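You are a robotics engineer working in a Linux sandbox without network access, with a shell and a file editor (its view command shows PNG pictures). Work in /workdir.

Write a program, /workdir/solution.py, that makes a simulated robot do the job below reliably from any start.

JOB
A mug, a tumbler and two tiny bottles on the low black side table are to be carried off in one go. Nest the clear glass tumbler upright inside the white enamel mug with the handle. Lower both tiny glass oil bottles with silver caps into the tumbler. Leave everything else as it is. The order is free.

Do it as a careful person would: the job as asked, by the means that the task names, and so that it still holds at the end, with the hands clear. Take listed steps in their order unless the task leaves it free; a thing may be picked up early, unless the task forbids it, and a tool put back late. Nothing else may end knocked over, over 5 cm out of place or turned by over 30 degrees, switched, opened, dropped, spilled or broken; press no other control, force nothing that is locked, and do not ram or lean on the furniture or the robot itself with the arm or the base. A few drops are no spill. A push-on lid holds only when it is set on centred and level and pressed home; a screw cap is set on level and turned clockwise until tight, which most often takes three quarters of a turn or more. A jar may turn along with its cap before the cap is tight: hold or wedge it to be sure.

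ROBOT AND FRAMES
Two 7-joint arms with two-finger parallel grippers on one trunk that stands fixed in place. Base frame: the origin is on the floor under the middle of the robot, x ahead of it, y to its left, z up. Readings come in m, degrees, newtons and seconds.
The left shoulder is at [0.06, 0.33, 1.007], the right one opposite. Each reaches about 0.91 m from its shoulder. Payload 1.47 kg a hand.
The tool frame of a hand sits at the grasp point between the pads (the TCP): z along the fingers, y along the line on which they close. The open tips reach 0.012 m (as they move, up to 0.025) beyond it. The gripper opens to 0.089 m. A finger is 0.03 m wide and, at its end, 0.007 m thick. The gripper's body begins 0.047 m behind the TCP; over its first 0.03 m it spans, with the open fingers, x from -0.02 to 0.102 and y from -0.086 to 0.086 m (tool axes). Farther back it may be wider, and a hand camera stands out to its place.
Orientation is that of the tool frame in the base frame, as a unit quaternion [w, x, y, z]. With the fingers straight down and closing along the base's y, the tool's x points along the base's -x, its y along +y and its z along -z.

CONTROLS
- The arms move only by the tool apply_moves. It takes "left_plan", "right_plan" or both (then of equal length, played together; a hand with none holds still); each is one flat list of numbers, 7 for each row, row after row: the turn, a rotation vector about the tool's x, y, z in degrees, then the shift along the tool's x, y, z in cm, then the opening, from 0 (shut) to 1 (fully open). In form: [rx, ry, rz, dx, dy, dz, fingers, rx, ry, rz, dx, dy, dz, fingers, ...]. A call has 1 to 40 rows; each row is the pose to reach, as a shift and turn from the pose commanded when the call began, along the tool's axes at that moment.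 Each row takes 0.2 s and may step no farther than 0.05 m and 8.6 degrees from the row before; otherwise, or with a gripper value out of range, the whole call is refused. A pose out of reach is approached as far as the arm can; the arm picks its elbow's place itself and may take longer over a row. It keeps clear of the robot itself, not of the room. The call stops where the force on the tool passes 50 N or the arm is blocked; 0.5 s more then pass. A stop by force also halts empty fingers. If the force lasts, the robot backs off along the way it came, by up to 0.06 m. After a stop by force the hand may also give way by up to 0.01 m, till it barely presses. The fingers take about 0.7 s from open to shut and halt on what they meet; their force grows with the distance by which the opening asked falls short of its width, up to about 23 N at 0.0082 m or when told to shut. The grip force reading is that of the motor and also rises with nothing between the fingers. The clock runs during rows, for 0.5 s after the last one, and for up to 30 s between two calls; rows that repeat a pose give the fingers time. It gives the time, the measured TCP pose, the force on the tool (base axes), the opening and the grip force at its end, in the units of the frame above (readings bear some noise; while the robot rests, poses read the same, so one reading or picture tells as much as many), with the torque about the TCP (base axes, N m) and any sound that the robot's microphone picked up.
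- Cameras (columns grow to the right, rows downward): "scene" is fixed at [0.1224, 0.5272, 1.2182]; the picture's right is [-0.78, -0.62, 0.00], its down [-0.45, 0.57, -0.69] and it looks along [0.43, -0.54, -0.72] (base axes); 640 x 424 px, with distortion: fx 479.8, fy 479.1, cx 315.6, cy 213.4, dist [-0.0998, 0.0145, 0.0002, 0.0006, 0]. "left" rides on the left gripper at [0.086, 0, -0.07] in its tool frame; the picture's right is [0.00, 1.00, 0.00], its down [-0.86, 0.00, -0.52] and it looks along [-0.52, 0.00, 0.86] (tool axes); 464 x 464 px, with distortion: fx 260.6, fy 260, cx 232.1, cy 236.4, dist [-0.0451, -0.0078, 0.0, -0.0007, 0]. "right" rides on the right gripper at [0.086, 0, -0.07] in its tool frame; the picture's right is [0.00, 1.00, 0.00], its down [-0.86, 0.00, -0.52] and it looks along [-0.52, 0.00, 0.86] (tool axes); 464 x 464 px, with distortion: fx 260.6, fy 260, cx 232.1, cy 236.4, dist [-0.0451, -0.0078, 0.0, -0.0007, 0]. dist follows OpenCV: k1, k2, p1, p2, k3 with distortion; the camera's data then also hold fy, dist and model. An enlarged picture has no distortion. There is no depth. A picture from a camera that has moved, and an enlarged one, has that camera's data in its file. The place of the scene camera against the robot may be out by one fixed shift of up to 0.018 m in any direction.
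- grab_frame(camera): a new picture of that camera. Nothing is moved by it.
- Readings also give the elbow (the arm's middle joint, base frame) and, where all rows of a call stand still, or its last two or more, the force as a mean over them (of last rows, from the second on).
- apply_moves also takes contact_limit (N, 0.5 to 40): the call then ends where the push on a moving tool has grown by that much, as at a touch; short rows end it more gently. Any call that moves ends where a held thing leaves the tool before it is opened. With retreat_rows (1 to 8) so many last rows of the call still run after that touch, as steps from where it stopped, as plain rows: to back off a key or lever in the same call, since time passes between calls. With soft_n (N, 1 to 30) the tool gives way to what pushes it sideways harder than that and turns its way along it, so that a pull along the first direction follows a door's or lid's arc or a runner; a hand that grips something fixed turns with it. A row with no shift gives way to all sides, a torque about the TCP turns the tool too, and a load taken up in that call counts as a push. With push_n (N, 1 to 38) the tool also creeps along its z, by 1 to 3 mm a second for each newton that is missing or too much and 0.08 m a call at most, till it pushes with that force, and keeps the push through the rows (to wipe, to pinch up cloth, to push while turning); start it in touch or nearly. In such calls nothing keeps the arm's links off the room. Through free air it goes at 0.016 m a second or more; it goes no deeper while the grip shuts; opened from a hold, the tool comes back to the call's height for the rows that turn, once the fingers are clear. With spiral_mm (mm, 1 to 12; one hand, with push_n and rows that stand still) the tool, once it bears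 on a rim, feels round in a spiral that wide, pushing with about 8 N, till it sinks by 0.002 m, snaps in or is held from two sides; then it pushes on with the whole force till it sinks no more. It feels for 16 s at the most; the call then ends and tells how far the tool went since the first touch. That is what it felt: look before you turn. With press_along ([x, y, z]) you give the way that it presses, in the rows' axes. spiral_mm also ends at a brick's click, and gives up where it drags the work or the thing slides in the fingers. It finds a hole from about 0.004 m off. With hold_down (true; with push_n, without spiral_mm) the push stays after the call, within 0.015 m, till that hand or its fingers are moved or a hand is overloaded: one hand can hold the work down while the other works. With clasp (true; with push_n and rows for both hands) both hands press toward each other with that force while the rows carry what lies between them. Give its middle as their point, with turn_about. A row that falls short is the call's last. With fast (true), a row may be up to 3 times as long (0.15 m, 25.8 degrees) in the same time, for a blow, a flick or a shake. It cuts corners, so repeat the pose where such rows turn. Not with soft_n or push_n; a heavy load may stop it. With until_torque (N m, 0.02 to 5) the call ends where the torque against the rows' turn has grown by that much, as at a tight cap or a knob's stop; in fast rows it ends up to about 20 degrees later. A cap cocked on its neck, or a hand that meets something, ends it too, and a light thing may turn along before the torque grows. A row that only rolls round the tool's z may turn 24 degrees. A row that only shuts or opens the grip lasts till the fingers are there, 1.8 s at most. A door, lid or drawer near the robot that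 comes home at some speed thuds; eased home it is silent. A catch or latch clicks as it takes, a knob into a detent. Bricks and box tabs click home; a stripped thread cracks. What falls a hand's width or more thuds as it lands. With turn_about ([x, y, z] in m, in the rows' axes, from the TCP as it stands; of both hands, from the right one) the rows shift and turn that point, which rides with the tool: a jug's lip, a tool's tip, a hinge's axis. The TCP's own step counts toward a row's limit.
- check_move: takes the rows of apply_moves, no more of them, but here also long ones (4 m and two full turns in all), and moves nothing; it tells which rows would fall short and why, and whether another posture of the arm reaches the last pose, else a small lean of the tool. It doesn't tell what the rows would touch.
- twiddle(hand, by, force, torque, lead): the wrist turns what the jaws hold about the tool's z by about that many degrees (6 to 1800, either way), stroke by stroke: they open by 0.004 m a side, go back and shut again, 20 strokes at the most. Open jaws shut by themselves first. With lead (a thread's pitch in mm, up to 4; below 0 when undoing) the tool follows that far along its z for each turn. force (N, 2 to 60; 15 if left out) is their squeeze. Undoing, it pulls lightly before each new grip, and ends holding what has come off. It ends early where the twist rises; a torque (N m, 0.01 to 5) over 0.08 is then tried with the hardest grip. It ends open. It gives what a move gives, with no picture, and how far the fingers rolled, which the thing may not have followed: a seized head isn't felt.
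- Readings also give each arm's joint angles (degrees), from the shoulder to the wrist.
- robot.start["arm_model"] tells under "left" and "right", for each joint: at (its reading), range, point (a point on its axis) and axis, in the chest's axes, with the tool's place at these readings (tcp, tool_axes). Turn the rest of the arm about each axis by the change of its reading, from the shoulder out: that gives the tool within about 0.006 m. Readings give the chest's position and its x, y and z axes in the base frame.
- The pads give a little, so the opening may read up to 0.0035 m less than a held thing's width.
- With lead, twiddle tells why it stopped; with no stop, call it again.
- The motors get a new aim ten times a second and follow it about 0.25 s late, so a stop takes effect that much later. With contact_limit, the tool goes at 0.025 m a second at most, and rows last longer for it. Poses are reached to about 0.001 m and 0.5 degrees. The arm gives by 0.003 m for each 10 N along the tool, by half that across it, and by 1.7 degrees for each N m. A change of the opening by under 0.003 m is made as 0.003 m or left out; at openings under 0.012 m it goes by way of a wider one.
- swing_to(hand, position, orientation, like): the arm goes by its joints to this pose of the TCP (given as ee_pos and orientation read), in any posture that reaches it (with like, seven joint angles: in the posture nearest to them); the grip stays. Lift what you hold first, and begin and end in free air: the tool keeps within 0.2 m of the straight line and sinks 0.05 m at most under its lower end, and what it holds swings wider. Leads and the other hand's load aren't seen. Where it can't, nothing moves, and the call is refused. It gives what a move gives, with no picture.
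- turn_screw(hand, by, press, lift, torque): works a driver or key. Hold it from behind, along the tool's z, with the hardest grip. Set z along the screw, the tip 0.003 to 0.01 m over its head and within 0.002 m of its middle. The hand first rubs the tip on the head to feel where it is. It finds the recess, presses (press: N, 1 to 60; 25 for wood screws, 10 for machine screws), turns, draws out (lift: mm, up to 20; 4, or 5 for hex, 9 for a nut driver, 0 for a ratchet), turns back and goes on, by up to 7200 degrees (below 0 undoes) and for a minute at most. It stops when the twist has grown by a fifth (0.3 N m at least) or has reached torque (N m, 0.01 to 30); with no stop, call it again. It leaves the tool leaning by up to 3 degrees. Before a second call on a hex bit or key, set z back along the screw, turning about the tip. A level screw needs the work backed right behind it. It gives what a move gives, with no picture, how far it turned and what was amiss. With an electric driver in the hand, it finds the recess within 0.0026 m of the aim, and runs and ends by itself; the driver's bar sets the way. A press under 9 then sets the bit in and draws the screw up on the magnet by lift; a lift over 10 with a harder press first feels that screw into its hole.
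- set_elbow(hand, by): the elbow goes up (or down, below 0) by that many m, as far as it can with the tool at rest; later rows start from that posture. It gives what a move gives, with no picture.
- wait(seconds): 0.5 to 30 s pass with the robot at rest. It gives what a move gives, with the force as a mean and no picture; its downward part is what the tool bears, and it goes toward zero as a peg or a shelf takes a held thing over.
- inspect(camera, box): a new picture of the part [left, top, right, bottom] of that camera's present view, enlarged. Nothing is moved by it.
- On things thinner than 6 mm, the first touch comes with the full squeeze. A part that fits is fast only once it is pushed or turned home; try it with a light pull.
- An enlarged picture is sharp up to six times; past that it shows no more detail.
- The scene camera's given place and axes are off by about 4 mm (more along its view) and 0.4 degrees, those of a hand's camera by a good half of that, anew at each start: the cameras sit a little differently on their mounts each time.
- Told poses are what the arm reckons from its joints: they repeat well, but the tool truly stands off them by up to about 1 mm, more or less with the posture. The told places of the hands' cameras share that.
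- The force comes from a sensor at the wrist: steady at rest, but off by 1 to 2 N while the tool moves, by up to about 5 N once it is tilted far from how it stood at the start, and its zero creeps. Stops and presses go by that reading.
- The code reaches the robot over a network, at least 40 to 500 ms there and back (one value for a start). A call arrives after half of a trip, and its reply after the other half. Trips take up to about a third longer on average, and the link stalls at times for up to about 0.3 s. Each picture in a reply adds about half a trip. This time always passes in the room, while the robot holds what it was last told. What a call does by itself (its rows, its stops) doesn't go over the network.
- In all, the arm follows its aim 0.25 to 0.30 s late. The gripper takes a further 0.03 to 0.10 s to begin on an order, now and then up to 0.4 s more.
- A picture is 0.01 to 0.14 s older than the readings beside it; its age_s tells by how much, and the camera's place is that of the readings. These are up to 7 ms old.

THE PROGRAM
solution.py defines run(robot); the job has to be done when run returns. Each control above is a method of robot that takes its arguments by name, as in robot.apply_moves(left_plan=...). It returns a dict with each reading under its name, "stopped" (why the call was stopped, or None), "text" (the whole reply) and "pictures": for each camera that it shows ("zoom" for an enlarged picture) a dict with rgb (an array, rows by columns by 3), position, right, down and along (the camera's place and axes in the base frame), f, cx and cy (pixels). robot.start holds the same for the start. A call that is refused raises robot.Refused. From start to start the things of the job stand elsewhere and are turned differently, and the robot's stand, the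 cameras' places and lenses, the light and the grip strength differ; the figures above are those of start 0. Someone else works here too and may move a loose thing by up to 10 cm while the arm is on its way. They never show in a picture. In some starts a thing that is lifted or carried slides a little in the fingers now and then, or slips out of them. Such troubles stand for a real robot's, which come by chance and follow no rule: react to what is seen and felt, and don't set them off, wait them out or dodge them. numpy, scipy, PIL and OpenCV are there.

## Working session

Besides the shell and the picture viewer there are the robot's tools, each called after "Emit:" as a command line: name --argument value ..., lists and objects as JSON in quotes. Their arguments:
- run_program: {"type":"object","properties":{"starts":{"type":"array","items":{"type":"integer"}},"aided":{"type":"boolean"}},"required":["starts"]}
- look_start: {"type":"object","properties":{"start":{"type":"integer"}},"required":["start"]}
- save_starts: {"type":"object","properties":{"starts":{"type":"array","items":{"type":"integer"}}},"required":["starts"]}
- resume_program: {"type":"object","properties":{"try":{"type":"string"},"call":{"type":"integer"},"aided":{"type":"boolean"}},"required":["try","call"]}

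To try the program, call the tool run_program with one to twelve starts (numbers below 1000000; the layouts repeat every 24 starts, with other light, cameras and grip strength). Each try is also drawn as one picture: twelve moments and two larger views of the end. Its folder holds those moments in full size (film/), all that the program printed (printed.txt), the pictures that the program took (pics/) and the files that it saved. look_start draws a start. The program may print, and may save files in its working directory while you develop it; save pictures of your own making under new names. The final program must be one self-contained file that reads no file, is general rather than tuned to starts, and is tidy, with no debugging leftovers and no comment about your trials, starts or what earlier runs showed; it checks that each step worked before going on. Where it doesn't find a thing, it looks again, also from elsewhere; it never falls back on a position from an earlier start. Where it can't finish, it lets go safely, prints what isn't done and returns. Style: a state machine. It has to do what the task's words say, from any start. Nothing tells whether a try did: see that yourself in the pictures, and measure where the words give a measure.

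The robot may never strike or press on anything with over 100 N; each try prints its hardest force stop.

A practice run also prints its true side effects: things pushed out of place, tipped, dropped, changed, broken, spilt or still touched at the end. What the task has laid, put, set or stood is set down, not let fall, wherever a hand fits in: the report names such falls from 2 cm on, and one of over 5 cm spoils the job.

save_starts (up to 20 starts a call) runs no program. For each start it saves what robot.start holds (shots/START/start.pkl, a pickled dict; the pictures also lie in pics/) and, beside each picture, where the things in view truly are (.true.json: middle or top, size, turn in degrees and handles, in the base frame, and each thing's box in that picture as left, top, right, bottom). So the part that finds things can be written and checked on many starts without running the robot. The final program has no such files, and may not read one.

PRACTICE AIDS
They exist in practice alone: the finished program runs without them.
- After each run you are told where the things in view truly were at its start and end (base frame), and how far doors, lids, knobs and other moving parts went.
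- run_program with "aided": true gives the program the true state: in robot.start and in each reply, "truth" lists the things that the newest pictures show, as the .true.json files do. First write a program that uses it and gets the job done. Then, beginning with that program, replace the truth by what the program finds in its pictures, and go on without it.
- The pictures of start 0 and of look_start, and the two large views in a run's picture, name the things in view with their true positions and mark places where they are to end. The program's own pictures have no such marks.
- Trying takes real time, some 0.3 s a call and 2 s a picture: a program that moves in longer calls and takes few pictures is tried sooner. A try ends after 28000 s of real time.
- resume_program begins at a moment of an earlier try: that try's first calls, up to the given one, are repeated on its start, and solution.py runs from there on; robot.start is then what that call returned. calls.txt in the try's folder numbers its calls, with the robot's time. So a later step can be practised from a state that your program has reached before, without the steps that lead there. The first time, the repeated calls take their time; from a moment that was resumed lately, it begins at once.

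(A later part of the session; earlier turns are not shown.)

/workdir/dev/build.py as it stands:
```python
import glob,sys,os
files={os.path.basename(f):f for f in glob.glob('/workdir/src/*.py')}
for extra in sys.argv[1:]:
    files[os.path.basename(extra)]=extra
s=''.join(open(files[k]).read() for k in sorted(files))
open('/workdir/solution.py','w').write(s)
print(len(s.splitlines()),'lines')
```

```bash
cd /workdir; cat src/f_table.py src/i_plan.py
```

```text
# ---------------------------------------------------------------- finding the table

def table_maps(views, patch):
    """For each cell at the table's height: the two components of a sharp step toward lighter ground, and
    how much lighter than the dark table top it is. Views count the more, the steeper they look down."""
    points = patch.at(TABLE_TOP)
    total, weights = np.zeros_like(points) + [0, 0, 0.025], 0.05
    for view in views:
        light, seen = view.sample(view.light, points)
        weight = seen * unit(view.camera.p - points)[..., 2] ** 4
        if weight.max() > 0.13:
            slope = np.dstack(np.gradient(cv2.GaussianBlur(light, (0, 0), 1.0))[::-1])
            size = np.linalg.norm(slope, axis=2, keepdims=True)
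            slope *= size / (size ** 2 + 0.06 ** 2)
            lighter = np.clip(2 * (light - np.percentile(light[weight > 0.13], 15)) - 0.3, 0, 1)
            total += weight[..., None] * np.dstack([slope - cv2.GaussianBlur(slope, (0, 0), 4.0), lighter])
            weights = weights + weight[..., None]
    return total / weights


def table_fits(views, guess, span, twists, cell, shade):
    """Frames of the table (origin under its front left corner, x along its front) within `span` of a guess,
    each with how well it sets a dark top against lighter ground: (fit, frame), the best first.
    Sharp edges always count; the darkness of whole areas counts by the weight `shade`."""
    (width, depth), band = TABLE_SIZE, 0.048
    border = span + band + np.radians(twists.max()) * (0.6 + span)
    ground = Patch(guess, (-border, -border), (width + border, depth + border), cell)
    maps, size = table_maps(views, ground), round(2 * span / cell) + 1

    def mean(layer, x, y, across, deep):
        """For each place of the corner, the mean of a layer over a rectangle in the table's frame."""
        means = cv2.blur(layer, (int(across / cell) + 1, int(deep / cell) + 1), anchor=(0, 0))
        return means[round((y + band) / cell):, round((x + band) / cell):][:size, :size]

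    fits = []
    for twist in twists:
        spin = turn(UP, twist)
        corners = Patch(Pose(guess.p, spin @ guess.R), (-span, -span), (span, span), cell)
        area = Patch(corners.frame, corners.low - band, corners.high + TABLE_SIZE + band, cell)
        rightward, backward, lighter = cv2.split(ground.read(maps, area.flat) @ np.float32(spin))
        front, rear = 0.7 * width, 0.4 * width      # as far as these edges stand free
        edges = mean(backward, 0, depth, rear, 0) / 2 - mean(backward, 0, 0, front, 0) - mean(rightward, 0, 0, 0, depth)
        bands = (mean(lighter, 0, -band, front, band) - mean(lighter, 0, 0, front, band)
                 + mean(lighter, -band, 0, band, depth) - mean(lighter, 0, 0, band, depth)
                 + (mean(lighter, 0, depth, rear, band) - mean(lighter, 0, depth - band, rear, band)) / 2)
        fit = edges + shade * (bands - mean(lighter, 0, 0, width, depth / 2))
        fits += [(value, Pose(corner, corners.frame.R)) for value, corner in corners.peaks(fit, 0, 0.06, 2)]
    return sorted(fits, key=lambda pair: -pair[0])


# ---------------------------------------------------------------- planning

class Planner:
    """Finds postures and ways for a hand that keep clear of the room and of the other arm.
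    A `shape` is the list of spheres on the tool; `ignore` names things that it may touch."""

    def __init__(self, room):
        self.room = room
        self.random = np.random.default_rng(0)

    def gaps(self, hand, joints, shape, ignore=(), other=None):
        """For each posture, the least distance to the room and, if it is given, to the other arm."""
        centres, radii = hand.arm.spheres(joints, shape)
        distance = self.room.distance(centres, ignore)
        if other:
            theirs, sizes = other.arm.spheres(other.joints[None], hand_spheres(other.opening))
            for centre, size in zip(theirs[0][sizes > 0.011], sizes[sizes > 0.011]):
                distance = np.minimum(distance, np.linalg.norm(centres - centre, axis=-1) - size - 0.03)
        return (distance - radii).min(1)

    def postures(self, hand, p, R, shape, ignore=(), swivel=0.0):
        """Elbow-up postures for the poses p, R with the third joint at `swivel`, and their gaps
        (-inf where a pose is out of reach)."""
        arm = hand.arm
        seeds = np.tile([0.0, 1.0, swivel, 1.9, 0, 0.2, 0], (len(p), 1))
        now, wanted = (tcp - 0.25 * axes[:, :, 2] - arm.shoulder for tcp, axes in (arm.forward(seeds), (p, R)))
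        seeds[:, 0] = (np.arctan2(wanted[:, 1], wanted[:, 0]) - np.arctan2(now[:, 1], now[:, 0])) * arm.axes[0][2]
        spin = Rotation.from_matrix(arm.forward(seeds)[1].transpose(0, 2, 1) @ R).as_quat(canonical=True)
        seeds[:, 6] = 2 * np.arctan2(spin[:, 2], spin[:, 3]) * np.sign(arm.axes[6] @ arm.tool[:, 2])
        joints, reached = arm.solve(p, R, seeds, held=2)
        gap = np.full(len(p), -np.inf)
        gap[reached] = self.gaps(hand, joints[reached], shape, ignore)
        return joints, gap

    def straight(self, hand, joints, shift, shape, ignore):
        """Shift the tool from each posture. Returns the postures at the end, the least gaps on the
        way and the gaps at the end."""
        p, R = hand.arm.forward(joints)
        least = np.full(len(p), np.inf)
        for share in (1 / 3, 2 / 3, 1):
            joints, reached = hand.arm.solve(p + share * shift, R, joints)
            last = np.where(reached, self.gaps(hand, joints, shape, ignore), -np.inf)
            least = np.minimum(least, last)
        return joints, least, last

    def ways_out(self, hand, joints, shape, ignore=()):
        """From each posture, the best straight shift into air free enough for a swing. Returns the
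        postures at the ends and the least gaps on the ways (-inf where there is none)."""
        ends, gap, merit = joints.copy(), np.full(len(joints), -np.inf), np.full(len(joints), -np.inf)
        for shift in 0.07 * np.vstack([UP, UP + heading(np.arange(0, 360, 45.0))]):
            todo = np.flatnonzero(merit < 1.5 * SWING_GAP)
            if len(todo):
                there, least, last = self.straight(hand, joints[todo], shift, shape, ignore)
                rating = np.where(last > SWING_GAP, least + 0.1 * last, -np.inf)
                better = rating > merit[todo]
                chosen = todo[better]
                ends[chosen], gap[chosen], merit[chosen] = there[better], least[better], rating[better]
        return ends, gap

    def approaches(self, hand, poses, shape, ignore=(), swivel=0.0):
        """Rate the ways to the poses from free air; each ends along the fingers. Returns their
        merits (-inf where there is none) and the postures in which they begin."""
        p, R = np.array([pose.p for pose in poses]), np.array([pose.R for pose in poses])
        joints, gap = self.postures(hand, p, R, shape, ignore, swivel)
        strain = (np.maximum(hand.arm.stretch(joints) - 0.62, 0) / 5
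                  + np.maximum(np.abs(joints[:, [4, 6]]) - np.radians([90, 110]), 0).sum(1) / 100)
        live = np.flatnonzero(gap > LEAST_GAP)
        if len(live):
            behind, near, _ = self.straight(hand, joints[live], -LOOK_BACK * R[live, :, 2], shape, ignore)
            joints[live], far = self.ways_out(hand, behind, shape, ignore)
            gap[live] = np.minimum(gap[live], np.minimum(near, far))
        return np.where(gap > LEAST_GAP, np.minimum(gap, SWING_GAP) - strain, -np.inf), joints

    def swing_way(self, hand, goal, other):
        """Postures that take the empty hand to `goal` along straight lines in joint space, or None."""
        start, shape = hand.joints, hand_spheres(hand.opening)

        def least_gap(a, b, steps=24):
            joints = (a + (b - a) * np.linspace(0, 1, steps)[:, None, None]).reshape(-1, 7)
            return self.gaps(hand, joints, shape, other=other).reshape(steps, -1).min(0)

        needed = min(SWING_GAP, least_gap(start, goal, 2)[0] - 0.002)
        if least_gap(start, goal)[0] > needed:
            return [goal]
        for spread in (0.15, 0.25, 0.4, 0.4, 0.6, 0.6):
            vias = start + (goal - start) * self.random.random((150, 1))
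            vias += spread * self.random.normal(size=vias.shape) * [1, 1, 0.3, 1, 0.3, 0.7, 1]
            vias = np.clip(vias, hand.arm.low + 0.2, hand.arm.high - 0.2)
            roomy = (hand.arm.stretch(vias) < MOST_STRETCH) & (least_gap(vias, vias, 1) > 1.5 * SWING_GAP)
            firsts, seconds = (vias[roomy & (least_gap(end, vias) > needed)] for end in (start, goal))
            ways = np.array([(start, a, b, goal) for a in firsts for b in seconds])
            if len(ways):
                length = np.linalg.norm(np.diff(ways, axis=1), axis=2).sum(1)
                ways = ways[np.argsort(length)[::1 + len(ways) // 200]]
                clear = ways[least_gap(ways[:, 1], ways[:, 2]) > needed]
                if len(clear):
                    return list(clear[0, 1:])
        return None

    def margins(self, hand, joints, gap):
        """The gaps, but no more than what is left of the arm's reach."""
        return np.minimum(gap, MOST_STRETCH - hand.arm.stretch(joints) + LEAST_GAP)

    def follow(self, hand, joints, poses, shape, ignore):
        """The least margin that the arm keeps on its way from this posture through the poses."""
        way = [joints]
        for pose in poses:
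            solved, reached = hand.arm.solve(pose.p[None], pose.R[None], way[-1][None])
            if not reached[0]:
                return -np.inf
            way.append(solved[0])
        way = np.array(way[1:])
        return self.margins(hand, way, self.gaps(hand, way, shape, ignore)).min()

    def level_way(self, hand, start, joints, goals, merits, shape, load):
        """A way over the table to one of the goals that only shifts level and turns about the
        vertical, so that what is held stays upright. Returns its poses and its least margin."""
        cell, spins = 0.0125, np.arange(-SPINS, SPINS + 1, 15.0)
        table, ignore = self.room.table, (load.thing,)
        ends = table.to_local([pose.p for pose in [start, *goals]])
        xs, ys = (np.arange(ends[0, k] % cell, ends[:, k].max() + 0.05, cell) for k in (0, 1))
        S, X, Y = np.meshgrid(spins, xs[xs > ends[:, 0].min() - 0.05], ys, indexing="ij")
        p = table.to_base(np.column_stack([X.ravel(), Y.ravel(), np.full(X.size, ends[0, 2])]))
        R = Rotation.from_rotvec(S.reshape(-1, 1) * UP, degrees=True).as_matrix() @ start.R
        postures, gap = self.postures(hand, p, R, shape, ignore, joints[2])
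        gap = np.minimum(self.margins(hand, postures, gap), self.room.from_edge(p + R @ load.offset) - 0.018)

        def node(pose):
            spin = bearing((pose.R @ start.R.T)[:, 0])
            return np.argmin(flat_distance(p, pose.p) + np.abs(S.ravel() - spin))

        first = node(start)
        gap[first] = max(gap[first], LEAST_GAP)
        graph = grid_graph(S.shape, 1 + (0.015 / np.clip(gap, 1e-4, 0.03)) ** 2, gap > 0, postures)
        cost, before = dijkstra(graph, directed=False, indices=first, return_predecessors=True)
        rating = merits - 2e-5 * cost[[node(goal) for goal in goals]]
        for k in np.argsort(-rating)[:min(4, np.isfinite(rating).sum())]:
            nodes = [node(goals[k])]
            while nodes[0] != first:
                nodes.insert(0, before[nodes[0]])
            track = ndimage.convolve1d(np.column_stack([p[nodes], S.ravel()[nodes]]), [0.15, 0.7, 0.15], axis=0)
            way = [start]
            for pose in [Pose(row[:3], turn(UP, row[3]) @ start.R) for row in track[1:-1]] + [goals[k]]:
                way += poses_between(way[-1], pose, 0.022, 7.6)
            margin = self.follow(hand, joints, way[1:], shape, ignore)
            if margin > 0:
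                return way[1:], margin
        return None, -np.inf


def grid_graph(size, toll, free, postures):
    """The graph that joins the free cells of a 3-D grid to neighbours with a like posture."""
    index = np.arange(len(toll)).reshape(size)
    edges = []
    for step in itertools.product((-1, 0, 1), repeat=3):
        if step > (0, 0, 0):
            a, b = (index[tuple(slice(max(-way * d, 0), n - max(way * d, 0)) for d, n in zip(step, size))].ravel()
                    for way in (1, -1))
            change = np.abs(postures[a] - postures[b]).max(1)
            keep = free[a] & free[b] & (change < 0.6)
            weight = (np.linalg.norm(step) + change) * (toll[a] + toll[b])
            edges.append((weight[keep], a[keep], b[keep]))
    weight, a, b = map(np.concatenate, zip(*edges))
    return coo_matrix((weight, (a, b)), (len(toll), len(toll))).tocsr()
```

```bash
cd /workdir/dev; python3 build.py; cd ..; awk 'length>120' solution.py | wc -l; diff dev/solution_032.py solution.py; cd dev; timeout 400 python3 fake.py 0 2>&1 | tail -2
```

```text
1620 lines
0
627,628c627,628
<     """From near, the sides of its body and of its cap are straight edges, lighter or darker than the
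<     ground, and the cap outshines the body."""
---
>     """From near, the sides of its body and of its cap are straight edges, and the cap outshines the body.
>     A side in the shade may only stand out from the ground a little deeper in."""
631c631,632
<     points = [(along, side * (off + step)) for step in (-0.0008, 0.0008) for along, off in sides for side in (-1, 1)]
---
>     points = [(along, side * (off - depth))
>               for depth in (-0.0008, 0.0008, 0.003) for along, off in sides for side in (-1, 1)]
633c634
<     inner, outer = light.reshape(2, len(sides), 2, *seen.shape)
---
>     outer, *inner = light.reshape(3, len(sides), 2, *seen.shape)
635c636
<     body, cap = (np.abs(part.mean(0)) - part.std(0) for part in np.split(steps, [6]))
---
>     (body, deeper), (cap, _) = (np.abs(part.mean(1)) - part.std(1) for part in np.split(steps, [6], 1))
640c641
<     return seen * shine * (0.7 * body.min(0) + 0.3 * cap.mean(0))
---
>     return seen * shine * (0.7 * np.maximum(body, 0.6 * deeper).min(0) + 0.3 * cap.mean(0))
1068c1069
<     def look_for_lying(self, hand, bottle, place, span=0.013, least=0.33):
---
>     def look_for_lying(self, hand, bottle, place, span=0.013, least=0.35):
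The tumbler is nested in the mug and both bottles are in the tumbler.
213 19.1 least link gap 24.9
```

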